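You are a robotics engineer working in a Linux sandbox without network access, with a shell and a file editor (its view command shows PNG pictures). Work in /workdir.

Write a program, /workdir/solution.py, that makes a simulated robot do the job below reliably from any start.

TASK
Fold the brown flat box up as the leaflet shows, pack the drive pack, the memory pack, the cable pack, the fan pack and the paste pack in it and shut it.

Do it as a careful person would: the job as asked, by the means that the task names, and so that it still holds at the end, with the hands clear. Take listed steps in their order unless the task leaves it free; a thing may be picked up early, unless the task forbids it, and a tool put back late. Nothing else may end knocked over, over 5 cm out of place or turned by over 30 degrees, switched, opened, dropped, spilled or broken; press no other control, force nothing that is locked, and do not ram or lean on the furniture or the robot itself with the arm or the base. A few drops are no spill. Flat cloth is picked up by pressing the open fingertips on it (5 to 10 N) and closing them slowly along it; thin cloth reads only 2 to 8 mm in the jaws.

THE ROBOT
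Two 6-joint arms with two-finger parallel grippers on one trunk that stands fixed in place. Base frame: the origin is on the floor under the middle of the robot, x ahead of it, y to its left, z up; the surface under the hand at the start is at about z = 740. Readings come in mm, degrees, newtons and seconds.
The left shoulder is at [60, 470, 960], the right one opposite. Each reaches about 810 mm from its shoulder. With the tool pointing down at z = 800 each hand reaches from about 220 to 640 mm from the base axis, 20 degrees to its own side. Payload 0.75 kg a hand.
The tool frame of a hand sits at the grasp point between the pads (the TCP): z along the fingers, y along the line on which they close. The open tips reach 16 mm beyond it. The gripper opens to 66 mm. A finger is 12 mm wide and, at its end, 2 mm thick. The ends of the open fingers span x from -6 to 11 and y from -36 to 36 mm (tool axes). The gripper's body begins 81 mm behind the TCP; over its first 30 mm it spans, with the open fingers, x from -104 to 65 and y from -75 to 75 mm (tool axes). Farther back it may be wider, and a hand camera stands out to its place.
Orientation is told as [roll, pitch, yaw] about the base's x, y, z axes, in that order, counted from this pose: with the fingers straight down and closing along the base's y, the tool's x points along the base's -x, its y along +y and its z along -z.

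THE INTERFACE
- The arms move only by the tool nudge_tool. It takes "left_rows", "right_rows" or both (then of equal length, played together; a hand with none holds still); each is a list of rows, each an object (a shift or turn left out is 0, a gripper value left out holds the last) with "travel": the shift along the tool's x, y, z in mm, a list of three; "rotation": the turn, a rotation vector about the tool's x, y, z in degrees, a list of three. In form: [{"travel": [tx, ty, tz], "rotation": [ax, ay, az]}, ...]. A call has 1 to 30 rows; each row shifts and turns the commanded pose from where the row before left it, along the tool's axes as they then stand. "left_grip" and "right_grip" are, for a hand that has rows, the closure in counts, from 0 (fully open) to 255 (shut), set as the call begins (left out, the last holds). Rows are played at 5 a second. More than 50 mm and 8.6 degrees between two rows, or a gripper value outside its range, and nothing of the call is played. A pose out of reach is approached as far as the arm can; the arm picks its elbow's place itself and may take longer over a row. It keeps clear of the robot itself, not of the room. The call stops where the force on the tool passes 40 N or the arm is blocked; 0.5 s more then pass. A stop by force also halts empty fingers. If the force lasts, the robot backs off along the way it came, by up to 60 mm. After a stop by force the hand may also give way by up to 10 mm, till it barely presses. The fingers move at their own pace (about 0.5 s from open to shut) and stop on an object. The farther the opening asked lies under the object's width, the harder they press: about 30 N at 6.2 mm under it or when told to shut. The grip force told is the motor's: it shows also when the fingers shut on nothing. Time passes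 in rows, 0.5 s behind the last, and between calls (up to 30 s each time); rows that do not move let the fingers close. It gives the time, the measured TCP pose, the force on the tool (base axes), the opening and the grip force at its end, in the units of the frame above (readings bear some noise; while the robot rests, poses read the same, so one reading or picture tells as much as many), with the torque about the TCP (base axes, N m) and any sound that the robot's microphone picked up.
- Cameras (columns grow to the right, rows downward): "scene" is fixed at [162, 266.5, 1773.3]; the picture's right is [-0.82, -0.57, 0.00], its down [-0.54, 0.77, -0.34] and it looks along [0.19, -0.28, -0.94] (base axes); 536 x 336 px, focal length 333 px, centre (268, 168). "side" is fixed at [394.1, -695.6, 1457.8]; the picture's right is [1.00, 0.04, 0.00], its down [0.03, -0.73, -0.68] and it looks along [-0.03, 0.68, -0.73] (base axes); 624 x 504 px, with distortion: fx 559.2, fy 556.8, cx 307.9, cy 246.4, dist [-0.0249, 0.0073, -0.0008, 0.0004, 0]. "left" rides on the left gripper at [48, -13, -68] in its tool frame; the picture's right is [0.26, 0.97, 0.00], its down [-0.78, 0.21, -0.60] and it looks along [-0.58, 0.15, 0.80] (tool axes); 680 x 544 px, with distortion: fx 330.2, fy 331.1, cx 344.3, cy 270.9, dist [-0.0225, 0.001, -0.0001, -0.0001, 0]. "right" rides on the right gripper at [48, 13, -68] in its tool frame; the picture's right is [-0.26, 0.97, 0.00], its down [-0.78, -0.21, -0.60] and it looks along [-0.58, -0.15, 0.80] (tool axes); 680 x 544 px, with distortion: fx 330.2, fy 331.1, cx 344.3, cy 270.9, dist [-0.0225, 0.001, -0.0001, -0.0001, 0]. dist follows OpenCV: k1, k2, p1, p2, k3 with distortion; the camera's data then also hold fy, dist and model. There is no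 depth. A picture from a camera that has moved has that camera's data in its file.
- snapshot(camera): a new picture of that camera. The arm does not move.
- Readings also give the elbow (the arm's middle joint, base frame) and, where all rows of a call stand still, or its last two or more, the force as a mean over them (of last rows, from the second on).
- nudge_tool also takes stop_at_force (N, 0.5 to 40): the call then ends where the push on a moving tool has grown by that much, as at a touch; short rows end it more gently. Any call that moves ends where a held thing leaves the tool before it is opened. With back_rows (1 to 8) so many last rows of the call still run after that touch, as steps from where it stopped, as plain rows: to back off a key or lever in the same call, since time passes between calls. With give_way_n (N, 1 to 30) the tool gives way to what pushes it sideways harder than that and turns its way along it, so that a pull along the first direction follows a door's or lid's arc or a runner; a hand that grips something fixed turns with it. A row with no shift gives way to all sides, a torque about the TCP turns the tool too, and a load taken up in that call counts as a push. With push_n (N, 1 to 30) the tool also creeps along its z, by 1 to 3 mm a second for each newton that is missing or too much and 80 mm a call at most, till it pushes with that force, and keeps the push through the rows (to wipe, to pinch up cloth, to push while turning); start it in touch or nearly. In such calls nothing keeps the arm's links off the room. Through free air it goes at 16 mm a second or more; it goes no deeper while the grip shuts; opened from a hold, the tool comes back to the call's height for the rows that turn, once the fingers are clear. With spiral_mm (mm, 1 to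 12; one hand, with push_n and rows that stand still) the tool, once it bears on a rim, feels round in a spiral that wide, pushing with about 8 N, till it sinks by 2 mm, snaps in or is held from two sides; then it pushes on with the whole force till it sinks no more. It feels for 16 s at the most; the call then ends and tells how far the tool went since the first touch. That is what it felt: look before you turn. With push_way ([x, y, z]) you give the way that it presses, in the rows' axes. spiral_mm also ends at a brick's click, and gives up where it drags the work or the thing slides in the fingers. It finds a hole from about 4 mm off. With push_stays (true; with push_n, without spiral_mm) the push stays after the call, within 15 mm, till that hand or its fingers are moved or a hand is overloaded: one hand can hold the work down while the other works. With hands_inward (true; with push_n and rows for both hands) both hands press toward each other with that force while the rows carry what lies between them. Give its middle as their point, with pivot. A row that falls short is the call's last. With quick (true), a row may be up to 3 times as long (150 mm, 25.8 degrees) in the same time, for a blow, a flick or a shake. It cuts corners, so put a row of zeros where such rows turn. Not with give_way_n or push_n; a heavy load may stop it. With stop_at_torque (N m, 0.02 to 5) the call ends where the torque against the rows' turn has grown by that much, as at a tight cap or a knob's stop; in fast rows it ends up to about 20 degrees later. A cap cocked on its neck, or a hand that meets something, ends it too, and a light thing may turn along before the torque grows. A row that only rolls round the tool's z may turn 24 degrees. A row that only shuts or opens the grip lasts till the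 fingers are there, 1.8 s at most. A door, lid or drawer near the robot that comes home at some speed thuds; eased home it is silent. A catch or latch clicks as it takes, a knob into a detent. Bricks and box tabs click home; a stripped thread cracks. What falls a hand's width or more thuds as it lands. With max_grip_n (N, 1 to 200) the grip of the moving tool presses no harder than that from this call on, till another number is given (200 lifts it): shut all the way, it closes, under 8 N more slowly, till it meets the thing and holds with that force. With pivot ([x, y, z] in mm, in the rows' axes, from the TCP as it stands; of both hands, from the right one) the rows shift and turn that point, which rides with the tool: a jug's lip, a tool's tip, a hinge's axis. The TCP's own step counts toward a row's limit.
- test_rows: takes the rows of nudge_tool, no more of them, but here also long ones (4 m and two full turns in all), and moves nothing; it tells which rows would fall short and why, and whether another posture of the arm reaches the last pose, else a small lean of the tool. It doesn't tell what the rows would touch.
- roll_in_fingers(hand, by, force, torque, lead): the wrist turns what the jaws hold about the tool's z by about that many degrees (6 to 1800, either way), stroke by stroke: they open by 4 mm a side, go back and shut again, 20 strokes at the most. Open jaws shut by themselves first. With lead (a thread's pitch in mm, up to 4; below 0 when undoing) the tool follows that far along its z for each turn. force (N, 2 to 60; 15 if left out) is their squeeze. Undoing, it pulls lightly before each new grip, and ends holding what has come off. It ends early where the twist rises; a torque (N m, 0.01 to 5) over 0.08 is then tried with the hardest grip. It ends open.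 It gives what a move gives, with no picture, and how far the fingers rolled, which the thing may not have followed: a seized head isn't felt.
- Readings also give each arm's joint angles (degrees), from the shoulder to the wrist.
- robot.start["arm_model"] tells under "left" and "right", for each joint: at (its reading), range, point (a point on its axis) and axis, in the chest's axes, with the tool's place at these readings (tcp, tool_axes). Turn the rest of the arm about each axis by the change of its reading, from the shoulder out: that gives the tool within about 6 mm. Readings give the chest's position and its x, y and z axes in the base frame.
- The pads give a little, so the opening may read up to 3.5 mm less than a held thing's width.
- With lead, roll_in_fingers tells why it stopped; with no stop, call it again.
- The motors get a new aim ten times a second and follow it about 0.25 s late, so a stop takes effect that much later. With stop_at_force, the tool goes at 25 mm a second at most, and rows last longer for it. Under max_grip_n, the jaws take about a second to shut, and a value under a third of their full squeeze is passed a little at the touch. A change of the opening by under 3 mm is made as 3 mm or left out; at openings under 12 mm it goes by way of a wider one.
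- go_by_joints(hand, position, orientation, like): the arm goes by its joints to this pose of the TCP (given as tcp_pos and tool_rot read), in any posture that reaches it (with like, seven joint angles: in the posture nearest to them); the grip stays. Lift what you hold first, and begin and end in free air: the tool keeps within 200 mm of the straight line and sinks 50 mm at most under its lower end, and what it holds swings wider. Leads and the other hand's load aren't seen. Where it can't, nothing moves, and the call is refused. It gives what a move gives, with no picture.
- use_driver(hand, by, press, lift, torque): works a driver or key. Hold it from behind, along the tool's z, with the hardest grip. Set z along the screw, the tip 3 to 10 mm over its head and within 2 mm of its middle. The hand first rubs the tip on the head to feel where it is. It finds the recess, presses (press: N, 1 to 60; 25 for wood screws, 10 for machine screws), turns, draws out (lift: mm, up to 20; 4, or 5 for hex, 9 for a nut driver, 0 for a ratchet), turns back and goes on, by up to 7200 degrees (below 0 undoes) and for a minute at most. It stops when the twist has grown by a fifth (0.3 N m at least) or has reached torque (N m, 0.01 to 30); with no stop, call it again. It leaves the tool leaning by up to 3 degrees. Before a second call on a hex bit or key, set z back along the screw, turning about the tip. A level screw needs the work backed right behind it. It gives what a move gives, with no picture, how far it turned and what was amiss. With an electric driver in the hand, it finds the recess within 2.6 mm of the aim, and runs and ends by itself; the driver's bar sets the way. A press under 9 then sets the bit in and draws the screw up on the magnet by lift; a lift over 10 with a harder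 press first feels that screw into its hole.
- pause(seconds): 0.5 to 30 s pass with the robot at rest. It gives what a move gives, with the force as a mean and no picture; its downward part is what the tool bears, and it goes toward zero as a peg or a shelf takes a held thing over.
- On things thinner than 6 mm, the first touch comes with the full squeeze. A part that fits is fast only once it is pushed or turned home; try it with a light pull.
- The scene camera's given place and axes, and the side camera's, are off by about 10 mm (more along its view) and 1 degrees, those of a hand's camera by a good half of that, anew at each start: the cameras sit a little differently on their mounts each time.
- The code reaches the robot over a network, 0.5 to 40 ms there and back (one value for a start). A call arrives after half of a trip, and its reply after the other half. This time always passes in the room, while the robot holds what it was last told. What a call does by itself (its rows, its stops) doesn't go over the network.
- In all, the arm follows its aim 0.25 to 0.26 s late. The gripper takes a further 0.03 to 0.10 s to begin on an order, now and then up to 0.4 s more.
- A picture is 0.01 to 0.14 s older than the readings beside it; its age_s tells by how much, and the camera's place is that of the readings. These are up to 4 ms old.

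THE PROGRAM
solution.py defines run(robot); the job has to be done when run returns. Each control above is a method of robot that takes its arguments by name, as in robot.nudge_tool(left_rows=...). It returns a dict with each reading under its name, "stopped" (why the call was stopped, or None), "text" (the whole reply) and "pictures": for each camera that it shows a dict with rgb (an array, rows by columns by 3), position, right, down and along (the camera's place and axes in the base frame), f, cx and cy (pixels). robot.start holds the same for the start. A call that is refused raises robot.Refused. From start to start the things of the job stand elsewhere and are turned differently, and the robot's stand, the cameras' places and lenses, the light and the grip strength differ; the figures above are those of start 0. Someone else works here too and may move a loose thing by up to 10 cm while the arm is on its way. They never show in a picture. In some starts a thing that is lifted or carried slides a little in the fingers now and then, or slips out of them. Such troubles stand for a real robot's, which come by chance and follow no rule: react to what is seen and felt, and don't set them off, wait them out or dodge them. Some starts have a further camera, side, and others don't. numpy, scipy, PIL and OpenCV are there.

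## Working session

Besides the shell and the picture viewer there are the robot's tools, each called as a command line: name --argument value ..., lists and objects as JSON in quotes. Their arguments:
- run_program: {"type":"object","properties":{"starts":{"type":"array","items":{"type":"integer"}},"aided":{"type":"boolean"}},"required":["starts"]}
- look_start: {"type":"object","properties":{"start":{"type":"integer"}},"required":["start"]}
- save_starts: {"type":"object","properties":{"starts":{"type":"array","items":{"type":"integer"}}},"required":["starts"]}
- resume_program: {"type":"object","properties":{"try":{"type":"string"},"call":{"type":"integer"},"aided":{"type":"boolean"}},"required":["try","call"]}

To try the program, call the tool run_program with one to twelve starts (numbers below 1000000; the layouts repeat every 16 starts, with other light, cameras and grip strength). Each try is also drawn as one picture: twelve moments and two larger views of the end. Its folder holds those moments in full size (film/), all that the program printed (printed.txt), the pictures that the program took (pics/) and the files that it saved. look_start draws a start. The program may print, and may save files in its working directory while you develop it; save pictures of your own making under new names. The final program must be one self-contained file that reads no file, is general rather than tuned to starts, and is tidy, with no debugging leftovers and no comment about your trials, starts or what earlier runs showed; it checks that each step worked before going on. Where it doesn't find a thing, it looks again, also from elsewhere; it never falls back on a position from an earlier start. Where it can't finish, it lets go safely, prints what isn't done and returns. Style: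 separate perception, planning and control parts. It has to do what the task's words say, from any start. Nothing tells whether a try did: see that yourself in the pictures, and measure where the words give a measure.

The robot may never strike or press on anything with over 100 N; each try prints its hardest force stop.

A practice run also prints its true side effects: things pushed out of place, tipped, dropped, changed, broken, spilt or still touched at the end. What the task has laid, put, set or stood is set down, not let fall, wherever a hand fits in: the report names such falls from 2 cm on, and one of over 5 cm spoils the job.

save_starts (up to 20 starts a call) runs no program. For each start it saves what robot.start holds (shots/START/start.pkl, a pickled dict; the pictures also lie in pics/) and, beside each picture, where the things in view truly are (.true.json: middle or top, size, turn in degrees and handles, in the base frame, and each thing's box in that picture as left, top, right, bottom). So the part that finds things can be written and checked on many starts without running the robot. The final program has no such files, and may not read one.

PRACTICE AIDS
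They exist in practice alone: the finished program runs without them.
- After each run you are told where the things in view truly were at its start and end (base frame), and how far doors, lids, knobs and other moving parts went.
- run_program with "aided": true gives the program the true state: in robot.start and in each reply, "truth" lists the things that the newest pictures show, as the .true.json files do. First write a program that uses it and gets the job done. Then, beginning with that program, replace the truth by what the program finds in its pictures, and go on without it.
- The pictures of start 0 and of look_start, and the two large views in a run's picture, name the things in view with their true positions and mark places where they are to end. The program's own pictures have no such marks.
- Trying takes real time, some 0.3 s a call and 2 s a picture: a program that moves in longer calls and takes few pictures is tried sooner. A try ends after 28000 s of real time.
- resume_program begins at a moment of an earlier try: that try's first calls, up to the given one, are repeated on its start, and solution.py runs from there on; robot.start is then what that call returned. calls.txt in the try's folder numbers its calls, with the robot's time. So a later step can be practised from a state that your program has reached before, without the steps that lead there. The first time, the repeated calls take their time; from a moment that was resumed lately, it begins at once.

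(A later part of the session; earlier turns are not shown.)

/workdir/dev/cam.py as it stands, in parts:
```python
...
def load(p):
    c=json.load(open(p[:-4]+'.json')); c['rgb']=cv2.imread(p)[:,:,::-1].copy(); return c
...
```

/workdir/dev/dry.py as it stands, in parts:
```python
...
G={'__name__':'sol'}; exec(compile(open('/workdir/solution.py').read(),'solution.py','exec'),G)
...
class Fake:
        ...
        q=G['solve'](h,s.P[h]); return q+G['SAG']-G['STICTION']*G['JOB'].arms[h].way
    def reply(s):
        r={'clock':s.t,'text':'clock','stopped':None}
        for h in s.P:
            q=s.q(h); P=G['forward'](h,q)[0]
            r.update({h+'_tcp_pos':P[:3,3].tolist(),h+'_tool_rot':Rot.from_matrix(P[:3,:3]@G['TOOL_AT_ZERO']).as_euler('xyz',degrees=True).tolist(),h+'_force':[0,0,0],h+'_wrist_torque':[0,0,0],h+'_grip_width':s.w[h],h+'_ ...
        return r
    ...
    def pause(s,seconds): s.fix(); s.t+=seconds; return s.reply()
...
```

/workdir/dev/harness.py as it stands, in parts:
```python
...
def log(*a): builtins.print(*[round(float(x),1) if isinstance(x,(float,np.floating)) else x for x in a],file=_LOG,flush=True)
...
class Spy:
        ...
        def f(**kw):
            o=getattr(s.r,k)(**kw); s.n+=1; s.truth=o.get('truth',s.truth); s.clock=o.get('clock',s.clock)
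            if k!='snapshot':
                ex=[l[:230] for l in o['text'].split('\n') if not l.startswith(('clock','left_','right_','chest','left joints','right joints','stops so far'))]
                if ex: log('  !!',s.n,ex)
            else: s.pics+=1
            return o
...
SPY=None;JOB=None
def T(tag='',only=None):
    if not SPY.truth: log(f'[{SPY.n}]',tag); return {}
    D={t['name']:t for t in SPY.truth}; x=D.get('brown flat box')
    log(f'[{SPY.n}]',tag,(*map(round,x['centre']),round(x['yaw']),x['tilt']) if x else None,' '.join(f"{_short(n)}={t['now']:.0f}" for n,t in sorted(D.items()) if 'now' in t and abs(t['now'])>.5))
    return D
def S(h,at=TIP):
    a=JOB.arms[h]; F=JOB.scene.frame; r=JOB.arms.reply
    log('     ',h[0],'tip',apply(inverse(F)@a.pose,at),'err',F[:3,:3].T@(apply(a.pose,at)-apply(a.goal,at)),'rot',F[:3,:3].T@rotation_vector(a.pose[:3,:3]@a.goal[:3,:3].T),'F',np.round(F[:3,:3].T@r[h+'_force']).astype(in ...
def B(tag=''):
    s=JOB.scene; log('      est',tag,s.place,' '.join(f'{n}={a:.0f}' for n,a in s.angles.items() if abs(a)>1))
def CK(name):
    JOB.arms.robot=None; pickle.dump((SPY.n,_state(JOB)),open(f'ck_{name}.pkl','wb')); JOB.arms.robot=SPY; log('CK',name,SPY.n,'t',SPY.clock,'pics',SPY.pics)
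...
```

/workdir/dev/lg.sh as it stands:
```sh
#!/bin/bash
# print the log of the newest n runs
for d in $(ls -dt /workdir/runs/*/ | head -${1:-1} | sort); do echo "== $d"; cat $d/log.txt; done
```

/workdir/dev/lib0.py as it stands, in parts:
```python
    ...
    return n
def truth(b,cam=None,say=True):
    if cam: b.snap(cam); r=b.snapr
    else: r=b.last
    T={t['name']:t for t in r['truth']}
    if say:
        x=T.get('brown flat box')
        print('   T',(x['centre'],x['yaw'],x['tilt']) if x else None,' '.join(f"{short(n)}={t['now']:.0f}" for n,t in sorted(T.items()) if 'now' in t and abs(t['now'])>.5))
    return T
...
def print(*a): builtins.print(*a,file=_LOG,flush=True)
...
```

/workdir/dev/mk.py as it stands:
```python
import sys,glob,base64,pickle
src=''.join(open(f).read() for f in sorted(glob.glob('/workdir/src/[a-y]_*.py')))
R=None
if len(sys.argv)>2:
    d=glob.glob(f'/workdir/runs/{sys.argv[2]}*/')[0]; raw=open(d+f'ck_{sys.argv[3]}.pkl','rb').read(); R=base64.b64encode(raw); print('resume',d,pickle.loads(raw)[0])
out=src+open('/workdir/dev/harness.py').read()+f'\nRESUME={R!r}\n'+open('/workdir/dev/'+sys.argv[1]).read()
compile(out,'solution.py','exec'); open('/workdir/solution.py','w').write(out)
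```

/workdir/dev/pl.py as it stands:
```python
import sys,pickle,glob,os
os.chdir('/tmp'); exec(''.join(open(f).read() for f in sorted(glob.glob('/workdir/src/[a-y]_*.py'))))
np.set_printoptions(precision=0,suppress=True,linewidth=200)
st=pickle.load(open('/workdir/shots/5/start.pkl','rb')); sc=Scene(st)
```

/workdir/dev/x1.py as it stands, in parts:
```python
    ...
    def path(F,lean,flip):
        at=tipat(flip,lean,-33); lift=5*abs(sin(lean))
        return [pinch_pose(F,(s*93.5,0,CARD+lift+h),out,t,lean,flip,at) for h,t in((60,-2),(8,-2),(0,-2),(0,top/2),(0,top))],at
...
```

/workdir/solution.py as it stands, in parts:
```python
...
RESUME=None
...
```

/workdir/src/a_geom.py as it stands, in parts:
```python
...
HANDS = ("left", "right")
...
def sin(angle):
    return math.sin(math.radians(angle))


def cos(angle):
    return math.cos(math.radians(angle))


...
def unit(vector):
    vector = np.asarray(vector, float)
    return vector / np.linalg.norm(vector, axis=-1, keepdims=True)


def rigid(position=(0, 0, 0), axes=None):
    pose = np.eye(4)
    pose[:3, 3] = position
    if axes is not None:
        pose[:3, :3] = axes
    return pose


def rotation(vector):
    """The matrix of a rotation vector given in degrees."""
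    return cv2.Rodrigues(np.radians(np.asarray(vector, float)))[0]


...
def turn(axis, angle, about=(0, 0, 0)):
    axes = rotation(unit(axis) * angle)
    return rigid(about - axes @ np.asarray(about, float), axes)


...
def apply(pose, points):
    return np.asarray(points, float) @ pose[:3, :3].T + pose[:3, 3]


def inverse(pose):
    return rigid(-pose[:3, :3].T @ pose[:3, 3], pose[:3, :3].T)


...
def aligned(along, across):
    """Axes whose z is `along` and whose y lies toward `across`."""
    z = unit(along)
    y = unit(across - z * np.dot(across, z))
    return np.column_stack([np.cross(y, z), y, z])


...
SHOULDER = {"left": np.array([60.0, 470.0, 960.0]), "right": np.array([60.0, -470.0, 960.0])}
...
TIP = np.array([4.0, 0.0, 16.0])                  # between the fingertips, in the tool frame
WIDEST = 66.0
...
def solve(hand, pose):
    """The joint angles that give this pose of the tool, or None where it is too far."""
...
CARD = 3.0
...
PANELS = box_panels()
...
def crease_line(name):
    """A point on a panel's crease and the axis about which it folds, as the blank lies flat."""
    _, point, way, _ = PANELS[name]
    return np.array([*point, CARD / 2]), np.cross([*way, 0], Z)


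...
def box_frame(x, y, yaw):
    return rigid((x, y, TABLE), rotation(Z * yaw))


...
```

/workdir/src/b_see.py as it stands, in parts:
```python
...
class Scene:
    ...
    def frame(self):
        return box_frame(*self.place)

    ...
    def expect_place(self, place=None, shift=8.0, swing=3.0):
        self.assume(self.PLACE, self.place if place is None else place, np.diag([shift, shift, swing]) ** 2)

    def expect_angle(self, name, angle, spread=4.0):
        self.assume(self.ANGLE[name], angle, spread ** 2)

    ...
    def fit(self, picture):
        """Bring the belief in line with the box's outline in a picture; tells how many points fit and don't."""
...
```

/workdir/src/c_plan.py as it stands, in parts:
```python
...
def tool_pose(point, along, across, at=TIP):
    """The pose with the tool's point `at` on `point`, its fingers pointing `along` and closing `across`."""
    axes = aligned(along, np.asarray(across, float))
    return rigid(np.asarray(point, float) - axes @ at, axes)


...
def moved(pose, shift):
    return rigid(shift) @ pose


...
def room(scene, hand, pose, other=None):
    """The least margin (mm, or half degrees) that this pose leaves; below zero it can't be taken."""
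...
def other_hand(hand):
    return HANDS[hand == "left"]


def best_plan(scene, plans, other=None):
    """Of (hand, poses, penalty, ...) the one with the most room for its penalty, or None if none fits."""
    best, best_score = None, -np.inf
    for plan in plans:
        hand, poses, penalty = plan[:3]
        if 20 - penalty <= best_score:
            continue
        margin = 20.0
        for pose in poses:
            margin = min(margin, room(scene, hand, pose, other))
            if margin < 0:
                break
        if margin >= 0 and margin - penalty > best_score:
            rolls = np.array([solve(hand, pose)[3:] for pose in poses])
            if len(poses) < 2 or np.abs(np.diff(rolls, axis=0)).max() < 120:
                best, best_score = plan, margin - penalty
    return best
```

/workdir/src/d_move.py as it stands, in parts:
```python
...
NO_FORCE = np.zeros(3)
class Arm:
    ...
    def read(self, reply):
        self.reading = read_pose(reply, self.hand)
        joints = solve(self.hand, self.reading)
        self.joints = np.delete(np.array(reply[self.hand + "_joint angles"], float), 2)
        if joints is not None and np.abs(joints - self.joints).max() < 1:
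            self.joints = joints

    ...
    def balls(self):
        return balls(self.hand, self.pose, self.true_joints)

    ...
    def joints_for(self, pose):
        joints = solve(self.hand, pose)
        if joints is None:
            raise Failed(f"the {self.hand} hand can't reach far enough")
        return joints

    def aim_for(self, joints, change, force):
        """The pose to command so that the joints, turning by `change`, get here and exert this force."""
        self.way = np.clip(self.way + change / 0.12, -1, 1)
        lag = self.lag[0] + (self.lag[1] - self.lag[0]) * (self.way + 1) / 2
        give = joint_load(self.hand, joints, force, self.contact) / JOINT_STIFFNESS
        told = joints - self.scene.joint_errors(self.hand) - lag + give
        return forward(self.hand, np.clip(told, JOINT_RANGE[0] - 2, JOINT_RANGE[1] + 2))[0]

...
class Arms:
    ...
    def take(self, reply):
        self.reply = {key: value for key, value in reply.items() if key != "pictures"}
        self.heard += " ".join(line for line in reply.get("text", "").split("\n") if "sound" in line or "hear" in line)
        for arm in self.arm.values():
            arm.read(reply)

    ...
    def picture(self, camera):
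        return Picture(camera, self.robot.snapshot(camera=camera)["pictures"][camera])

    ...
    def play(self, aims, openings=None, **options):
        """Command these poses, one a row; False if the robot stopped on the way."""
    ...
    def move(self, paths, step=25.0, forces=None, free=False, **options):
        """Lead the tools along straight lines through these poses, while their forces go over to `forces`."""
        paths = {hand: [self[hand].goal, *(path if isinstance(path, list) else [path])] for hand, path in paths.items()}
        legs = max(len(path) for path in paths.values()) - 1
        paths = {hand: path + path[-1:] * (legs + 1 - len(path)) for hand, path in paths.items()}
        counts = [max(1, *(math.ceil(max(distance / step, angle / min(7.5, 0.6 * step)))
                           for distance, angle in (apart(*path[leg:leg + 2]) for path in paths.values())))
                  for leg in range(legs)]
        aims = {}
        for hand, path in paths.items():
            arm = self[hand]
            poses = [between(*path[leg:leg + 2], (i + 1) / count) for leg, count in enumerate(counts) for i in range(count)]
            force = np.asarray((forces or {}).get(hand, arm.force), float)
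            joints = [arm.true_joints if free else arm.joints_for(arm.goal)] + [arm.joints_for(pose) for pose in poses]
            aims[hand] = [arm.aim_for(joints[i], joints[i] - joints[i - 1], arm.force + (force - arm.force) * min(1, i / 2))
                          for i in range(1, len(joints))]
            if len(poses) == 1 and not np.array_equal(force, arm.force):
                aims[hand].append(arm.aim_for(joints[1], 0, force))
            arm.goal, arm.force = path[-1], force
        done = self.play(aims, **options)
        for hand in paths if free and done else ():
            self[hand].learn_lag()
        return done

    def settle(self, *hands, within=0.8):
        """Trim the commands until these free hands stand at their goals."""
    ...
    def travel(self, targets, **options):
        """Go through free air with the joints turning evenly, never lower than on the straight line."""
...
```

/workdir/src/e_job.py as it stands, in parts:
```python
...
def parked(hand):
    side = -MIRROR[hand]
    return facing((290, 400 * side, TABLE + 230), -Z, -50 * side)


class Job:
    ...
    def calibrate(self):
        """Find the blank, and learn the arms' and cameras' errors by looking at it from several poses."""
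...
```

View /workdir/start0/pics/000_side.png

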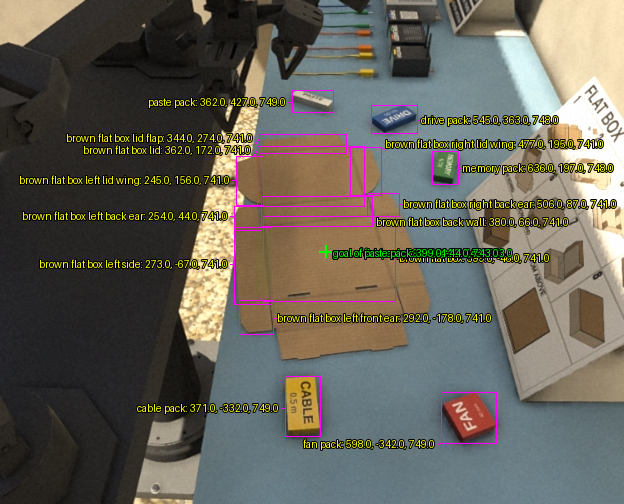

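```bash
cd /workdir; python3 - <<'E'
import re
s=open('src/d_move.py').read()
old=s[s.index("            force = np.asarray((forces or {})"):s.index("        done = self.play(aims, **options)")]
new='''            wanted = np.asarray((forces or {}).get(hand, arm.force), float)
            if wanted.ndim == 1:
                poses += poses[-1:] * (len(poses) == 1 and not np.array_equal(wanted, arm.force))
                pushes = [(arm.force + wanted) / 2] + [wanted] * (len(poses) - 1)
            else:
                wanted = np.vstack([arm.force, wanted])
                pushes = [wanted[leg] + (wanted[leg + 1] - wanted[leg]) * (i + 1) / count
                          for leg, count in enumerate(counts) for i in range(count)]
            joints = [arm.true_joints if free else arm.joints_for(arm.goal)] + [arm.joints_for(pose) for pose in poses]
            aims[hand] = [arm.aim_for(after, after - before, push) for before, after, push in zip(joints, joints[1:], pushes)]
            arm.goal, arm.force = path[-1], pushes[-1]
'''
s=s.replace(old,new); open('src/d_move.py','w').write(s)
E
cat > dev/x5.py <<'E'
TN={'side-':'left side','side+':'right side','wing-':'left lid wing','wing+':'right lid wing','flap':'lid flap','inner':'inner wall'}
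def tru(name):
    D={t['name']:t for t in SPY.truth}; x=D['brown flat box']
    return D.get('brown flat box '+TN[name],{'now':-9})['now'],np.array([*x['centre'][:2],x['yaw']])
def edge_pose(F,name,length,along,angle,lean,flip,tilt=8,gap=0,up=0):
    point,axis=crease_line(name); out=np.array([*PANELS[name][2],0.])
    tip=apply(turn(axis,angle,point),point+along*np.abs(axis)+(length+gap)*out+Z*(-CARD/2+4.5*abs(sin(lean))))+Z*up
    return F@tool_pose(tip,rotation(axis*-tilt)@rotation(out*lean)@-Z,rotation(axis*-tilt)@out*flip,TIP+Y*flip*WIDEST/2)
def hold_pose(hand,point,lean,heading,flip):
    way=np.array([cos(heading),sin(heading),0])
    return tool_pose(point+Z*4.5*sin(lean),way*sin(lean)-Z*cos(lean),np.cross(Z,way)*flip)
def plan_hold(sc,hand,points,others):
    oth=(np.vstack([o[0] for o in others]),np.concatenate([o[1] for o in others]))
    plans=[]
    for k,p in enumerate(points):
        r=p-SHOULDER[hand]; h0=math.degrees(math.atan2(r[1],r[0]))
        for lean in(15,25,35,45):
            for dh in(0,-25,25,-50,50):
                for f in(1,-1):
                    P=hold_pose(hand,p,lean,h0+dh,f); plans.append((hand,[moved(P,Z*60),P],lean*.1+abs(dh)*.05+k*2))
    return best_plan(sc,plans,oth)
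def push_up(j,name,N=15,P=26,length=52,alongs=(0,-40,40),angles=(10,20,35,55),tilt=8,hands=HANDS,holdv=0):
    sc,A=j.scene,j.arms; point,axis=crease_line(name); out=np.array([*PANELS[name][2],0.])
    def poses(al,l,f): return [edge_pose(sc.frame,name,length,al,0,l,f,tilt,5,60)]+[edge_pose(sc.frame,name,length,al,a,l,f,tilt) for a in(0,*angles)]
    pl=best_plan(sc,[(h,poses(al,l,f),abs(l)*.5+abs(al-alongs[0])*.05,al,l,f) for h in hands for al in alongs for l in range(-30,31,5) for f in(1,-1)])
    if pl is None: log('noplan',name); return
    h,Ps,_,al,lean,flip=pl; o=other_hand(h)
    hp=plan_hold(sc,o,[apply(sc.frame,point+al*np.abs(axis)-out*d+Z*CARD/2) for d in(110,140,170)],[balls(h,p,solve(h,p)) for p in Ps])
    if hp is None: log('nohold',name); return
    log(name,h,al,lean,flip,'hold',hp[2])
    A.travel({h:Ps[0],o:hp[1][0]}); sc.expect_place(); sc.fit(A.picture(h)); sc.fit(A.picture(o))
    A.move({o:moved(hp[1][1],Z*6),h:edge_pose(sc.frame,name,length,al,0,lean,flip,tilt,6,8)},free=True); A.settle(h,o,within=1.5)
    A[o].contact=TIP; A[h].contact=TIP+Y*flip*WIDEST/2; R=sc.frame[:3,:3]
    A.move({o:hp[1][1],h:edge_pose(sc.frame,name,length,al,0,lean,flip,tilt,5)},step=4,forces={o:-Z*P,h:-Z*5})
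    rec=[]; p0=tru(name)[1]
    def note():
        a,p=tru(name); t=apply(inverse(box_frame(*p))@A[h].pose,A[h].contact)-point
        rec.append('%.0f(r%.0f,%.0f° F%.0f,%.0f d%.0f,%.0f)'%(a,np.hypot(t@out,t[2]),math.degrees(math.atan2(t[2],t@out)),(R@out)@A.reply[h+'_force'],A.reply[h+'_force'][2],np.linalg.norm((p-p0)[:2]),p[2]-p0[2]))
    note()
    def F(a): return R@(-N*(out*cos(a)+Z*sin(a)))
    def H(a): return -Z*P+R@out*N*cos(a)*.5
    A.move({h:[edge_pose(sc.frame,name,length,al,0,lean,flip,tilt,g) for g in(0,-1)],o:A[o].goal},step=2,forces={h:[-Z*5+F(0)*.3,-Z*5+F(0)],o:[-Z*P,H(0)]}); note()
    for a in angles:
        A.move({h:edge_pose(sc.frame,name,length,al,a,lean,flip,tilt,-1),o:A[o].goal},step=4,forces={h:F(a),o:H(a)}); note()
        if tru(name)[0]<a*.3 and a>15: break
    A.move({h:edge_pose(sc.frame,name,length,al,a,lean,flip,tilt,6),o:A[o].goal},forces={h:NO_FORCE,o:-Z*P}); note()
    log('   ',' '.join(rec))
    A.move({o:moved(A[o].goal,Z*1)},forces={o:NO_FORCE}); A.move({h:moved(A[h].goal,Z*70),o:moved(A[o].goal,Z*70)})
    sc.expect_angle(name,max(0,tru(name)[0]),3); A.travel({h:parked(h),o:parked(o)})
def main(j):
    if RESUME is None: j.calibrate(); B(); CK('cal')
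    push_up(j,'side-',angles=(10,20,35,55,75)); push_up(j,'side+',angles=(10,20,35,55,75))
    push_up(j,'wing-',length=46.5,alongs=(240,220)); push_up(j,'wing+',length=46.5,alongs=(240,220))
E
cd dev; sed -i 's/^def T(tag/def T(tag/' harness.py; python3 - <<'E'
s=open('/workdir/dev/dry.py').read()
if 'def truth' not in s:
    s=s.replace("        r={'clock':s.t,'text':'clock','stopped':None}\n","        r={'clock':s.t,'text':'clock','stopped':None,'truth':s.truth()}\n")
    s=s.replace("    def reply(s):","    def truth(s):\n        p=G['JOB'].scene.place; return [{'name':'brown flat box','centre':[p[0],p[1],741],'yaw':p[2],'tilt':0}]\n    def reply(s):")
    open('/workdir/dev/dry.py','w').write(s)
E
python3 mk.py x5.py && for s in 5 7 10; do python3 dry.py $s; done
```

```text
CK cal 21 t 24.6 pics 13
side- right 0 0 -1 hold 9.8
    -9(r59,-6° F0,0 d0,0) -9(r15,-1° F0,0 d0,0) -9(r18,37° F0,0 d0,0) -9(r22,48° F0,0 d0,0) -9(r58,19° F0,0 d0,0)
side+ right -40 25 1 hold 5.5
    -9(r53,-11° F0,0 d0,0) -9(r23,-75° F0,0 d0,0) -9(r11,-45° F0,0 d0,0) -9(r7,-31° F0,0 d0,0) -9(r58,20° F0,0 d0,0)
nohold wing-
wing+ left 240 0 -1 hold 6.5
    -9(r49,-11° F0,0 d0,0) -9(r21,-74° F0,0 d0,0) -9(r11,-45° F0,0 d0,0) -9(r7,-29° F0,0 d0,0) -9(r53,18° F0,0 d0,0)

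CK cal 21 t 24.6 pics 13
nohold side-
noplan side+
nohold wing-
wing+ left 240 -15 -1 hold 6.5
    -9(r48,-11° F0,0 d0,0) -9(r21,-83° F0,0 d0,0) -9(r10,-61° F0,0 d0,0) -9(r5,-58° F0,0 d0,0) -9(r53,20° F0,0 d0,0)

CK cal 21 t 24.6 pics 13
side- left 0 0 1 hold 9.0
    -9(r60,-8° F0,0 d0,0) -9(r5,-8° F0,0 d0,0) -9(r12,70° F0,0 d0,0) -9(r17,70° F0,0 d0,0) -9(r58,19° F0,0 d0,0)
side+ right -40 25 1 hold 5.5
    -9(r54,-10° F0,0 d0,0) -9(r22,-110° F0,0 d0,0) -9(r9,-127° F0,0 d0,0) -9(r7,-159° F0,0 d0,0) -9(r58,20° F0,0 d0,0)
nohold wing-
noplan wing+
```

run_program --starts '[5,10]' --aided true

```text
start 5: the program ran to its end; ended at 97 s after 67 calls; force stops 3, the hardest at 40 N; side effects: none; picture: runs/020_start5/film.png
truly, at the start (base frame, mm): brown flat box middle [406.0, -84.0, 741.0], turned 2.0 degrees; drive pack middle [571.0, 293.0, 748.0], turned -98.0 degrees; brown flat box inside top [406.0, -83.0, 743.0], turned 2.0 degrees; memory pack middle [321.0, 487.0, 748.0], turned -166.0 degrees; cable pack middle [466.0, -355.0, 749.0], turned 71.0 degrees; fan pack middle [361.0, -370.0, 749.0], turned 34.0 degrees; paste pack middle [540.0, 454.0, 749.0], turned -137.0 degrees; brown flat box left side middle [278.0, -89.0, 741.0], turned to 0.0 degrees (shut 90.0, open 0.0); brown flat box back wall middle [402.0, 29.0, 741.0], turned to -0.0 degrees (shut 90.0, open 0.0); brown flat box left back ear middle [274.0, 23.0, 741.0], turned to 0.0 degrees (shut 90.0, open 0.0); brown flat box front wall middle [411.0, -198.0, 741.0], turned to -0.0 degrees (shut 90.0, open 0.0); brown flat box left front ear middle [283.0, -202.0, 741.0], turned to -0.0 degrees (shut 90.0, open 0.0); brown flat box wall top middle [412.0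, -227.0, 741.0], turned to -0.0 degrees (shut 90.0, open 0.0); brown flat box left lid wing middle [280.0, 136.0, 741.0], turned to 0.0 degrees (shut 90.0, open 0.0); brown flat box lid middle [398.0, 137.0, 741.0], turned to 0.0 degrees (shut 90.0, open 0.0); brown flat box inner wall middle [413.0, -257.0, 741.0], turned to -0.0 degrees (shut 90.0, open 0.0)
truly, at the end (base frame, mm): brown flat box middle [398.0, -86.0, 742.0], turned 1.0 degrees; drive pack middle [571.0, 293.0, 748.0], turned -98.0 degrees; brown flat box inside top [397.0, -84.0, 743.0], turned 1.0 degrees; memory pack middle [321.0, 487.0, 748.0], turned -166.0 degrees; cable pack middle [466.0, -355.0, 749.0], turned 71.0 degrees; fan pack middle [361.0, -370.0, 749.0], turned 34.0 degrees; paste pack middle [540.0, 454.0, 749.0], turned -137.0 degrees; brown flat box inner wall middle [401.0, -258.0, 742.0], turned to -0.0 degrees (shut 90.0, open 0.0); brown flat box left front ear middle [272.0, -201.0, 745.0], turned to 0.0 degrees (shut 90.0, open 0.0); brown flat box lid flap middle [391.0, 239.0, 742.0], turned to 0.0 degrees (shut 90.0, open 0.0); brown flat box wall top middle [400.0, -229.0, 742.0], turned to -0.0 degrees (shut 90.0, open 0.0); brown flat box front wall middle [400.0, -199.0, 742.0], turned to 0.0 degrees (shut 90.0, open 0.0); brown flat box left lid wing middle [275.0, 137.0, 742.0], turned to 0.0 degrees (shut 90.0, open 0.0); brown flat box lid middle [393.0, 135.0, 741.0], turned to 0.0 degrees (shut 90.0, open 0.0); brown flat box left side middle [270.0, -88.0, 745.0], turned to 7.4 degrees (shut 90.0, open 0.0); brown flat box right front ear middle [528.0, -196.0, 743.0], turned to 0.0 degrees (shut 90.0, open 0.0)
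truly, parts that move: brown flat box left side turns from 90 (shut) to 0 (open) degrees: 0 at the start, 0 to 26.5 on the way, 7.4 at the end; brown flat box back wall turns from 90 (shut) to 0 (open) degrees: -0 at the start, -0 to -0 on the way, -0 at the end; brown flat box left back ear turns from 90 (shut) to 0 (open) degrees: 0 at the start, 0 to 0.1 on the way, 0.1 at the end; brown flat box front wall turns from 90 (shut) to 0 (open) degrees: -0 at the start, -0 to 0.1 on the way, 0 at the end; brown flat box left front ear turns from 90 (shut) to 0 (open) degrees: -0 at the start, -0 to -0 on the way, 0 at the end; brown flat box wall top turns from 90 (shut) to 0 (open) degrees: -0 at the start, -0 to -0 on the way, -0 at the end; brown flat box left lid wing turns from 90 (shut) to 0 (open) degrees: 0 at the start, 0 to 0 on the way, 0 at the end; brown flat box lid turns from 90 (shut) to 0 (open) degrees: 0 at the start, 0 to 0 on the way, 0 at the end

start 10: the program ran to its end; ended at 55 s after 39 calls; force stops 0; side effects: none; picture: runs/020_start10/film.png
truly, at the start (base frame, mm): brown flat box middle [450.0, -73.0, 741.0], turned -13.0 degrees; drive pack middle [549.0, 376.0, 748.0], turned -85.0 degrees; brown flat box inside top [450.0, -71.0, 743.0], turned -13.0 degrees; memory pack middle [345.0, 483.0, 748.0], turned 148.0 degrees; cable pack middle [417.0, -312.0, 749.0], turned -65.0 degrees; fan pack middle [313.0, -335.0, 749.0], turned 57.0 degrees; paste pack middle [476.0, 483.0, 749.0], turned -65.0 degrees; brown flat box left front ear middle [300.0, -154.0, 741.0], turned to -0.0 degrees (shut 90.0, open 0.0); brown flat box left side middle [325.0, -44.0, 741.0], turned to 0.0 degrees (shut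 90.0, open 0.0); brown flat box left lid wing middle [384.0, 172.0, 741.0], turned to 0.0 degrees (shut 90.0, open 0.0); brown flat box left back ear middle [350.0, 65.0, 741.0], turned to 0.0 degrees (shut 90.0, open 0.0); brown flat box front wall middle [425.0, -183.0, 741.0], turned to -0.0 degrees (shut 90.0, open 0.0); brown flat box wall top middle [418.0, -212.0, 741.0], turned to -0.0 degrees (shut 90.0, open 0.0); brown flat box lid middle [498.0, 143.0, 741.0], turned to 0.0 degrees (shut 90.0, open 0.0); brown flat box inner wall middle [412.0, -241.0, 741.0], turned to -0.0 degrees (shut 90.0, open 0.0); brown flat box back wall middle [475.0, 38.0, 741.0], turned to -0.0 degrees (shut 90.0, open 0.0)
truly, at the end (base frame, mm): brown flat box middle [447.0, -77.0, 742.0], turned -14.0 degrees; drive pack middle [549.0, 376.0, 748.0], turned -85.0 degrees; brown flat box inside top [447.0, -75.0, 743.0], turned -14.0 degrees; memory pack middle [345.0, 483.0, 748.0], turned 148.0 degrees; cable pack middle [411.0, -316.0, 749.0], turned -61.0 degrees; fan pack middle [313.0, -335.0, 749.0], turned 57.0 degrees; paste pack middle [476.0, 483.0, 749.0], turned -65.0 degrees; brown flat box inner wall middle [405.0, -244.0, 742.0], turned to -0.0 degrees (shut 90.0, open 0.0); brown flat box wall top middle [412.0, -215.0, 742.0], turned to -0.0 degrees (shut 90.0, open 0.0); brown flat box left lid wing middle [388.0, 170.0, 742.0], turned to 0.0 degrees (shut 90.0, open 0.0); brown flat box left front ear middle [295.0, -154.0, 742.0], turned to 0.0 degrees (shut 90.0, open 0.0); brown flat box front wall middle [419.0, -186.0, 742.0], turned to 0.0 degrees (shut 90.0, open 0.0); brown flat box lid flap middle [527.0, 238.0, 741.0], turned to 0.0 degrees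 (shut 90.0, open 0.0); brown flat box right front ear middle [541.0, -216.0, 754.0], turned to 0.0 degrees (shut 90.0, open 0.0); yellow lead middle [366.0, 701.0, 743.0]; brown flat box lid middle [501.0, 138.0, 741.0], turned to -0.0 degrees (shut 90.0, open 0.0)
truly, parts that move: brown flat box left front ear turns from 90 (shut) to 0 (open) degrees: -0 at the start, -0 to -0 on the way, 0 at the end; brown flat box left side turns from 90 (shut) to 0 (open) degrees: 0 at the start, 0 to 0.1 on the way, 0.1 at the end; brown flat box left lid wing turns from 90 (shut) to 0 (open) degrees: 0 at the start, 0 to 0 on the way, 0 at the end; brown flat box left back ear turns from 90 (shut) to 0 (open) degrees: 0 at the start, 0 to 0 on the way, 0 at the end; brown flat box front wall turns from 90 (shut) to 0 (open) degrees: -0 at the start, -0 to -0 on the way, 0 at the end; brown flat box wall top turns from 90 (shut) to 0 (open) degrees: -0 at the start, -0 to -0 on the way, -0 at the end; brown flat box lid turns from 90 (shut) to 0 (open) degrees: 0 at the start, 0 to 0 on the way, -0 at the end; brown flat box inner wall turns from 90 (shut) to 0 (open) degrees: -0 at the start, -0 to -0 on the way, -0 at the end
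```

```bash
cd /workdir; dev/lg.sh 2 | grep -v '^cal'
```

```text
== /workdir/runs/020_start10/
      est  [450.7 -70.8 346.9] 
CK cal 21 t 25.8 pics 13
nohold side-
side+ right -40 25 1 hold 5.5
    0(r60,1° F-7,10 d0,0) -0(r54,1° F24,-1 d0,0) 9(r55,9° F27,-6 d1,0) 14(r55,14° F26,-6 d2,-1) 25(r55,24° F24,-3 d4,-1) 44(r55,43° F20,3 d5,-1) 61(r55,59° F17,5 d5,-1) 27(r59,71° F0,-6 d5,-1)
nohold wing-
noplan wing+
== /workdir/runs/020_start5/
      est  [405.7 -83.5   2.2] 
CK cal 21 t 26.4 pics 13
side- right -40 -5 1 hold 7.8
    0(r59,-1° F3,11 d0,0) -0(r52,-1° F20,6 d1,0) 6(r52,5° F13,-8 d1,0) 14(r52,13° F12,-8 d1,0) 26(r52,26° F12,-7 d1,0) 7(r40,61° F0,-6 d1,0) 7(r61,51° F-5,-4 d1,0)
side+ right -40 25 1 hold 5.5
  !! 45 ['stopped in row 3 (left hand): the force on the tool passed its limit at 40 N (the readings are from after the stop); the commanded pose is now the measured one']
  !! 48 ['stopped in row 3 (left hand): the force on the tool passed its limit at 40 N (the readings are from after the stop); the commanded pose is now the measured one']
    0(r56,0° F6,13 d0,0) 0(r52,1° F33,2 d0,0) 0(r53,1° F1,-1 d3,0) 8(r52,9° F26,-5 d6,-1) 18(r52,19° F26,-5 d9,-2) 3(r52,25° F-12,3 d11,-2) 3(r64,42° F14,-4 d11,-2)
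nohold wing-
wing+ left 240 0 -1 hold 7.5
  !! 62 ['stopped in row 2 (right hand): the force on the tool passed its limit at 40 N (the readings are from after the stop); the commanded pose is now the measured one']
    0(r49,-3° F-12,10 d0,0) 0(r44,-3° F31,-2 d0,0) 2(r47,1° F9,-0 d3,1) 1(r25,5° F9,-2 d3,1) 1(r53,17° F-9,1 d3,1)
```

```bash
cd /workdir; python3 - <<'E'
s=open('src/c_plan.py').read()
s=s[:s.index("def best_plan(")]+'''class Plan:
    """Poses that a hand is to pass through, how much they are disliked, and the choices that led to them."""

    def __init__(self, hand, poses, penalty=0.0, **choices):
        self.hand, self.poses, self.penalty = hand, poses, penalty
        vars(self).update(choices)

    def margin(self, scene, other=None):
        least = 20.0
        for pose in self.poses:
            least = min(least, room(scene, self.hand, pose, other))
            if least < 0:
                return least
        wrists = np.array([solve(self.hand, pose)[3:] for pose in self.poses])
        return least if len(wrists) < 2 or np.abs(np.diff(wrists, axis=0)).max() < 120 else -1.0

    def balls(self):
        parts = [balls(self.hand, pose, solve(self.hand, pose)) for pose in self.poses]
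        return np.vstack([centres for centres, _ in parts]), np.concatenate([radii for _, radii in parts])


def ranked(scene, plans, other=None):
    """The plans that fit, those with the most room for their penalty first."""
    for plan in plans:
        plan.room = plan.margin(scene, other)
    return sorted((plan for plan in plans if plan.room >= 0), key=lambda plan: plan.penalty - plan.room)


def best_plan(scene, plans, other=None):
    best = None
    for plan in sorted(plans, key=lambda plan: plan.penalty):
        if best is not None and 20 - plan.penalty <= best.room - best.penalty:
            break
        plan.room = plan.margin(scene, other)
        if plan.room >= 0 and (best is None or plan.room - plan.penalty > best.room - best.penalty):
            best = plan
    return best


def pressing_plans(hand, spots):
    """Ways to press the open fingertips on one of these (point, penalty), leaning back toward the shoulder."""
    plans = []
    for (point, penalty), lean, swing, flip in itertools.product(spots, (15, 27, 38, 48), (0, -30, 30), (1, -1)):
        way = rotation(Z * swing) @ unit((point - SHOULDER[hand]) * [1, 1, 0])
        pose = tool_pose(point + Z * 4.5 * sin(lean), way * sin(lean) - Z * cos(lean), np.cross(Z, way) * flip)
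        plans.append(Plan(hand, [pose, moved(pose, Z * 70)], penalty + 0.15 * lean + 0.05 * abs(swing)))
    return plans


def with_holder(scene, plans, spots):
    """The best of these plans for which the other hand can press on one of `spots(plan)`, and that hand's plan."""
    best, best_score = None, -np.inf
    for plan in ranked(scene, plans)[:40]:
        if plan.room - plan.penalty + 12 <= best_score:
            break
        hold = best_plan(scene, pressing_plans(other_hand(plan.hand), spots(plan)), plan.balls())
        if hold is not None and plan.room - plan.penalty + hold.room - hold.penalty > best_score:
            best, best_score = (plan, hold), plan.room - plan.penalty + hold.room - hold.penalty
    return best


def hinge_frame(parent_pose, name):
    """A frame on a panel's crease: x leads into the flat panel, y along the crease, z off its inner face."""
    _, point, way, _ = PANELS[name]
    return parent_pose @ rigid((*point, CARD / 2), np.column_stack([(*way, 0), np.cross(Z, (*way, 0)), Z]))


class Scoop:
    """The outer finger of an open hand, set to get a panel up that lies on the table, and to fold it over."""
    TILT = 8.0

    def __init__(self, hinge, length, along, lean, flip):
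        self.hinge, self.length, self.along = hinge, length, along
        self.axes = rotation(Y * self.TILT) @ aligned(rotation(X * lean) @ -Z, X * flip)
        self.contact = TIP + Y * flip * WIDEST / 2
        self.corner = 4.5 * abs(sin(lean)) - CARD / 2

    def at(self, beyond, angle, above=0.0):
        """The fingertip so far beyond the panel's edge, where that lies when folded by this angle."""
        point = (self.length + beyond) * np.array([cos(angle), 0, sin(angle)]) + [0, self.along, self.corner + above]
        return self.hinge @ rigid(point - self.axes @ self.contact, self.axes)

    def force(self, angle, inward=0.0, onward=0.0):
        """A force toward the crease and one that folds the panel on, in the base frame."""
        return self.hinge[:3, :3] @ rotation(Y * -angle) @ [-inward, 0, onward]

    def key_poses(self):
        return [self.at(8, 0, 70), self.at(8, 0), self.at(0, 45), self.at(-12, 90), self.at(-12, 138), self.at(0, 70, 50)]
'''
open('src/c_plan.py','w').write(s)
E
cat > dev/x6.py <<'E'
TN={'side-':'left side','side+':'right side','wing-':'left lid wing','wing+':'right lid wing','flap':'lid flap','inner':'inner wall'}
def tru(name):
    D={t['name']:t for t in SPY.truth}; x=D['brown flat box']
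    return D.get('brown flat box '+TN[name],{'now':-9})['now'],np.array([*x['centre'][:2],x['yaw']])
LEN={'side':52,'wing':46.5,'flap':43.6}
def plan_scoop(sc,name,frame=None):
    hinge=hinge_frame(sc.frame if frame is None else frame,name); kind=name.rstrip('+-')
    mid,offs={'side':(0,(0,-30,30,-55,55)),'wing':(236*hinge_frame(np.eye(4),name)[1,1],(0,-25,25)),'flap':(0,(0,-40,40))}[kind]
    plans=[]
    for h,off,lean,flip in itertools.product(HANDS,offs,range(-30,31,10),(1,-1)):
        s=Scoop(hinge,LEN[kind],mid+off,lean,flip); plans.append(Plan(h,s.key_poses(),.3*abs(lean)+.04*abs(off),scoop=s,lean=lean))
    def spots(p): return [(apply(hinge,(-d,p.scoop.along+a,CARD/2)),.25*abs(a)+.03*abs(d-130)) for d in((120,160) if kind!='flap' else (125,190)) for a in(0,-25,25) if kind=='flap' or abs(p.scoop.along+a-mid)<60]
    return with_holder(sc,plans,spots)
def scoop(j,name,N=18,P=19,top=45,wait=0):
    sc,A=j.scene,j.arms
    pl=plan_scoop(sc,name)
    if pl is None: log('noplan',name); return
    p,hp=pl; h,o,s=p.hand,hp.hand,p.scoop
    log(name,h,s.along,p.lean,'room',p.room,'hold',hp.penalty,hp.room)
    A.travel({h:p.poses[0],o:hp.poses[1]}); sc.expect_place(); sc.fit(A.picture(h)); sc.fit(A.picture(o)); s.hinge=hinge_frame(sc.frame,name)
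    A.move({o:moved(hp.poses[0],Z*6),h:s.at(7,0,8)},free=True); A.settle(h,o,within=1.5)
    A[o].contact=TIP; A[h].contact=s.contact
    A.move({o:hp.poses[0],h:s.at(6,0)},step=4,forces={o:-Z*P,h:-Z*4})
    rec=[]; p0=tru(name)[1]
    def note(tag):
        a,q=tru(name); H=hinge_frame(box_frame(*q),name); t=apply(inverse(H)@A[h].pose,s.contact); f=H[:3,:3].T@A.reply[h+'_force']
        rec.append('%s=%.0f(r%.0f,%.0f° F%.0f,%.0f H%.0f d%.0f,%.0f)'%(tag,a,np.hypot(t[0],t[2]),math.degrees(math.atan2(t[2],t[0])),f[0],f[2],np.linalg.norm(A.reply[o+'_force']),np.linalg.norm((q-p0)[:2]),q[2]-p0[2]))
    def H(f): return -Z*P-.4*f*[1,1,0]
    def go(steps,step=4):
        A.move({h:[a for a,_ in steps],o:A[o].goal},step=step,forces={h:[f for _,f in steps],o:[H(f) for _,f in steps]+[]})
    go([(s.at(0,0),s.force(0,4)-Z*4),(s.at(-1,0),s.force(0,N)-Z*4)],2); note('push')
    go([(s.at(-1,a),s.force(a,N)) for a in np.linspace(0,top,4)[1:]]); note('arc')
    go([(s.at(0,top),NO_FORCE),(s.at(10,top*.6),NO_FORCE),(s.at(10,0,1),NO_FORCE)],8); note('out')
    go([(s.at(4,0),-Z*2),(s.at(-7,0),s.force(0,2)-Z*2)]); note('in')
    go([(s.at(-12,a),s.force(a,0,2+a/40)) for a in(30,60,90)],6); note('90')
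    go([(s.at(-12,a),s.force(a,0,2+a/30)) for a in(115,138)],6); note('over')
    if wait: A.take(SPY.pause(seconds=wait)); note('wait')
    go([(s.at(-12,100),NO_FORCE),(s.at(-6,65),NO_FORCE)],10); note('back')
    log('   ',' '.join(rec))
    A.move({o:moved(A[o].goal,Z*1)},forces={o:NO_FORCE}); A.move({h:moved(A[h].goal,Z*70),o:moved(A[o].goal,Z*70)})
    sc.expect_angle(name,max(0,tru(name)[0]),3); sc.expect_place(); log('   ',sc.fit(A.picture(h))); B(); A.travel({h:parked(h),o:parked(o)})
def main(j):
    if RESUME is None: j.calibrate(); B(); CK('cal')
    for n in('side-','side+','wing-','wing+','flap'): scoop(j,n,wait=5*(n=='side+')); CK(n)
E
cat > dev/f1.py <<'E'
exec(open('/workdir/dev/pl.py').read()); src=open('/workdir/dev/x6.py').read(); exec(src[:src.index('def scoop(')])
import json,time
for k in (range(16) if len(sys.argv)<2 else []):
    t=[x for x in json.load(open(glob.glob(f'/workdir/shots/{k}/pics/*scene.true.json')[0])) if x['name']=='brown flat box'][0]
    F=box_frame(*t['centre'][:2],t['yaw']); o=[]
    for n in('side-','side+','wing-','wing+','flap'):
        t0=time.time(); r=plan_scoop(sc,n,F); o.append('-' if r is None else '%s%d/%d/%d'%(r[0].hand[0],r[0].lean,r[0].room,r[1].room))
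    print(k,t['centre'][:2],t['yaw'],o,'%.1f'%(time.time()-t0))
E
python3 dev/f1.py
```

```text
Traceback (most recent call last):
  File "/workdir/dev/f1.py", line 4, in <module>
    t=[x for x in json.load(open(glob.glob(f'/workdir/shots/{k}/pics/*scene.true.json')[0])) if x['name']=='brown flat box'][0]
                                                                                                ~^^^^^^^^
TypeError: string indices must be integers, not 'str'
```

```bash
cd /workdir; cat >> dev/pl.py <<'E'
import json,time
def truth(k):
    D={}
    for f in glob.glob(f'/workdir/shots/{k}/pics/*.true.json'):
        d=json.load(open(f)); d=d if isinstance(d,list) else [v for v in d.values() if isinstance(v,list)][0]
        D.update({x['name']:x for x in d})
    return D
E
sed -i "s/    t=\[x for x in json.*/    t=truth(k)['brown flat box']/" dev/f1.py; python3 dev/f1.py
```

```text
0 [399.0, -46.0] 10.0 ['r-30/6/20', 'l-30/13/20', '-', 'l-10/20/20', 'l0/20/20'] 0.1
1 [411.0, -69.0] -12.0 ['l30/20/20', 'r20/20/20', 'l20/20/1', '-', 'l0/20/20'] 0.0
2 [412.0, -15.0] -6.0 ['l30/9/19', 'r30/16/20', '-', 'l-20/15/8', 'l0/20/20'] 0.0
3 [399.0, 32.0] 180.0 ['l-30/14/20', '-', 'r10/20/16', '-', 'r0/20/20'] 0.1
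4 [464.0, -95.0] -5.0 ['l20/20/15', 'r30/6/17', '-', '-', 'l0/20/20'] 0.1
5 [406.0, -84.0] 2.0 ['-', 'r30/19/19', '-', 'l-30/20/19', 'l0/20/20'] 0.1
6 [411.0, -172.0] -24.0 ['l30/6/20', 'r10/20/20', 'l10/20/20', '-', 'l0/20/20'] 0.0
7 [439.0, -99.0] 3.0 ['r-10/20/10', 'r30/3/16', 'r-30/20/20', 'l-30/20/20', 'l0/20/20'] 0.1
8 [443.0, -132.0] 32.0 ['r-10/20/19', 'l-30/11/20', '-', 'l-10/20/19', 'l0/20/19'] 0.0
9 [352.0, -67.0] -30.0 ['l30/16/20', 'r10/20/19', 'l0/20/7', '-', 'l0/20/20'] 0.0
10 [450.0, -73.0] -13.0 ['l30/20/17', 'r30/20/20', '-', '-', 'l0/20/19'] 0.0
11 [455.0, -154.0] -4.0 ['-', 'r30/8/16', 'r-30/20/20', '-', 'l0/20/20'] 0.0
12 [444.0, -90.0] 2.0 ['r-20/20/14', 'r30/0/19', 'r-30/14/20', 'l-30/18/14', 'l0/20/20'] 0.1
13 [369.0, -12.0] 15.0 ['-', 'l-20/20/20', '-', 'l-20/20/11', 'l0/20/20'] 0.0
14 [424.0, -179.0] 7.0 ['r-30/13/6', 'r30/8/20', 'r-30/2/18', 'l-20/20/20', 'l0/20/19'] 0.1
15 [389.0, -100.0] -1.0 ['-', 'r30/20/19', '-', 'l-30/20/20', 'l0/20/20'] 0.1
```

```bash
cd /workdir; sed -i 's/    TILT = 8.0/    TILT = 6.0/; s/self.at(8, 0, 70), self.at(8, 0)/self.at(6, 0, 70), self.at(6, 0)/' src/c_plan.py
cat > dev/f2.py <<'E'
exec(open('/workdir/dev/pl.py').read()); src=open('/workdir/dev/x6.py').read(); exec(src[:src.index('def scoop(')])
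for yaw in(-30,-15,0,15,30):
  print('yaw',yaw,'  cols y=-160..80; letters s S(sides -,+) w W f')
  for x in(370,390,410,430,450):
    row=[]
    for y in range(-160,81,40):
        F=box_frame(x,y,yaw); row.append(''.join(c if (r:=plan_scoop(sc,n,F)) and min(r[0].room,r[1].room)>3 else '.' for c,n in zip('sSwWf',('side-','side+','wing-','wing+','flap'))))
    print(x,' '.join(row))
E
python3 dev/f2.py
```

```text
yaw -30   cols y=-160..80; letters s S(sides -,+) w W f
370 sSwWf sSw.f sSw.f sSw.f sS..f sS..f sS...
390 sSw.f sSw.f sSw.f sS..f sS..f sS..f sS...
410 .Sw.f sSw.f sSw.f sS..f sS..f sS... sS...
430 .Sw.f sSw.f sSw.f sS..f sS..f sS... sS...
450 .S..f .Sw.f sS..f sS..f sS..f sS... sS...
yaw -15   cols y=-160..80; letters s S(sides -,+) w W f
370 .Sw.f .Sw.f .Sw.f .S.Wf .S..f .S..f .S...
390 sSw.f sSw.f sSw.f sS..f sS..f sS..f sS...
410 sSw.f sSw.f sS..f sS..f sS..f sS..f sS...
430 sSw.f sSw.f sS..f sS..f sS..f sS..f s....
450 .Sw.f sSw.f sS..f sS..f sS..f sS... s....
yaw 0   cols y=-160..80; letters s S(sides -,+) w W f
370 .S.Wf .S.Wf .S.Wf .S.Wf .S.Wf .S..f .S..f
390 .S.Wf .S.Wf .S.Wf .S.Wf .S..f .S..f .S..f
410 .SwWf .SwWf .SwWf .S.Wf .S.Wf .S..f .S...
430 .SwWf sSwWf sSwWf sS.Wf s..Wf sS..f sS...
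450 .Sw.f s.wWf sS.Wf s..Wf s...f s...f sS...
yaw 15   cols y=-160..80; letters s S(sides -,+) w W f
370 .S.Wf .S.Wf .S.Wf .S.Wf .S..f .S..f .S..f
390 sS.Wf .S.Wf sS.Wf sS.Wf sS.Wf sS..f sS..f
410 sS.Wf s..Wf sS.Wf sS.Wf sS.Wf sS..f sS..f
430 s..Wf s..Wf s..Wf sS.Wf sS.Wf sS.Wf sS..f
450 s.wWf s.wWf s.wWf sS.Wf sS.Wf sS..f sS..f
yaw 30   cols y=-160..80; letters s S(sides -,+) w W f
370 sS..f sS..f sS..f sS..f sS..f sS..f sS...
390 sS.Wf sS.Wf sS.Wf sS.Wf sS.Wf sS.Wf sS..f
410 sS.Wf sS.Wf sS.Wf sS.Wf sS.Wf sS.Wf sS..f
430 s..Wf sS.Wf sS.Wf sS.Wf sS.Wf sS.Wf sS..f
450 s..Wf sS.Wf sS.Wf sS.Wf sS.Wf sS.Wf sS..f
```

```bash
cd /workdir/dev; sed -i 's/s.at(7,0,8)/s.at(6,0,8)/; s/h:s.at(6,0)}/h:s.at(5,0)}/; s/s.at(10,top\*.6)/s.at(8,top*.6)/; s/s.at(10,0,1)/s.at(6,0,1)/' x6.py; python3 mk.py x6.py && python3 dry.py 7 | cut -c1-200
```

```text
CK cal 21 t 24.6 pics 13
side- right -30 -20 room 20.0 hold 14.4 17.6
    push=-9(r7,86° F0,0 H0 d0,0) arc=-9(r29,76° F0,0 H0 d0,0) out=-9(r58,1° F0,0 H0 d0,0) in=-9(r40,-2° F0,0 H0 d0,0) 90=-9(r45,107° F0,0 H0 d0,0) over=-9(r46,150° F0,0 H0 d0,0) back=-9(r46,65° F0,0 H
    (109, 0)
CK side- 37 t 53.9 pics 16
side+ right -55 30 room 0.3 hold 12.9 20.0
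    push=-9(r23,-83° F0,0 H0 d0,0) arc=-9(r6,168° F0,0 H0 d0,0) out=-9(r58,2° F0,0 H0 d0,0) in=-9(r39,-8° F0,0 H0 d0,0) 90=-9(r39,105° F0,0 H0 d0,0) over=-9(r48,161° F0,0 H0 d0,0) wait=-9(r48,161° F0,
    (148, 0)
CK side+ 54 t 86.2 pics 19
wing- left -211.0 30 room 15.2 hold 15.2 2.1
    push=-9(r4,94° F0,0 H0 d0,0) arc=-9(r27,83° F0,0 H0 d0,0) out=-9(r53,2° F0,0 H0 d0,0) in=-9(r35,-1° F0,0 H0 d0,0) 90=-9(r39,108° F0,0 H0 d0,0) over=-9(r41,149° F0,0 H0 d0,0) back=-9(r41,65° F0,0 H
    (111, 0)
CK wing- 70 t 112.9 pics 22
wing+ left 211.0 -30 room 20.0 hold 6.6 20.0
    push=-9(r25,-116° F0,0 H0 d0,0) arc=-9(r15,-177° F0,0 H0 d0,0) out=-9(r53,2° F0,0 H0 d0,0) in=-9(r32,-9° F0,0 H0 d0,0) 90=-9(r34,111° F0,0 H0 d0,0) over=-9(r44,164° F0,0 H0 d0,0) back=-9(r41,65° F
    (148, 0)
CK wing+ 86 t 139.6 pics 25
flap left 0 0 room 20.0 hold 7.3 20.0
    push=-9(r3,48° F0,0 H0 d0,0) arc=-9(r22,77° F0,0 H0 d0,0) out=-9(r50,-1° F0,0 H0 d0,0) in=-9(r33,-4° F0,0 H0 d0,0) 90=-9(r34,108° F0,0 H0 d0,0) over=-9(r36,153° F0,0 H0 d0,0) back=-9(r36,64° F0,0 
    (86, 0)
CK flap 102 t 167.1 pics 28
```

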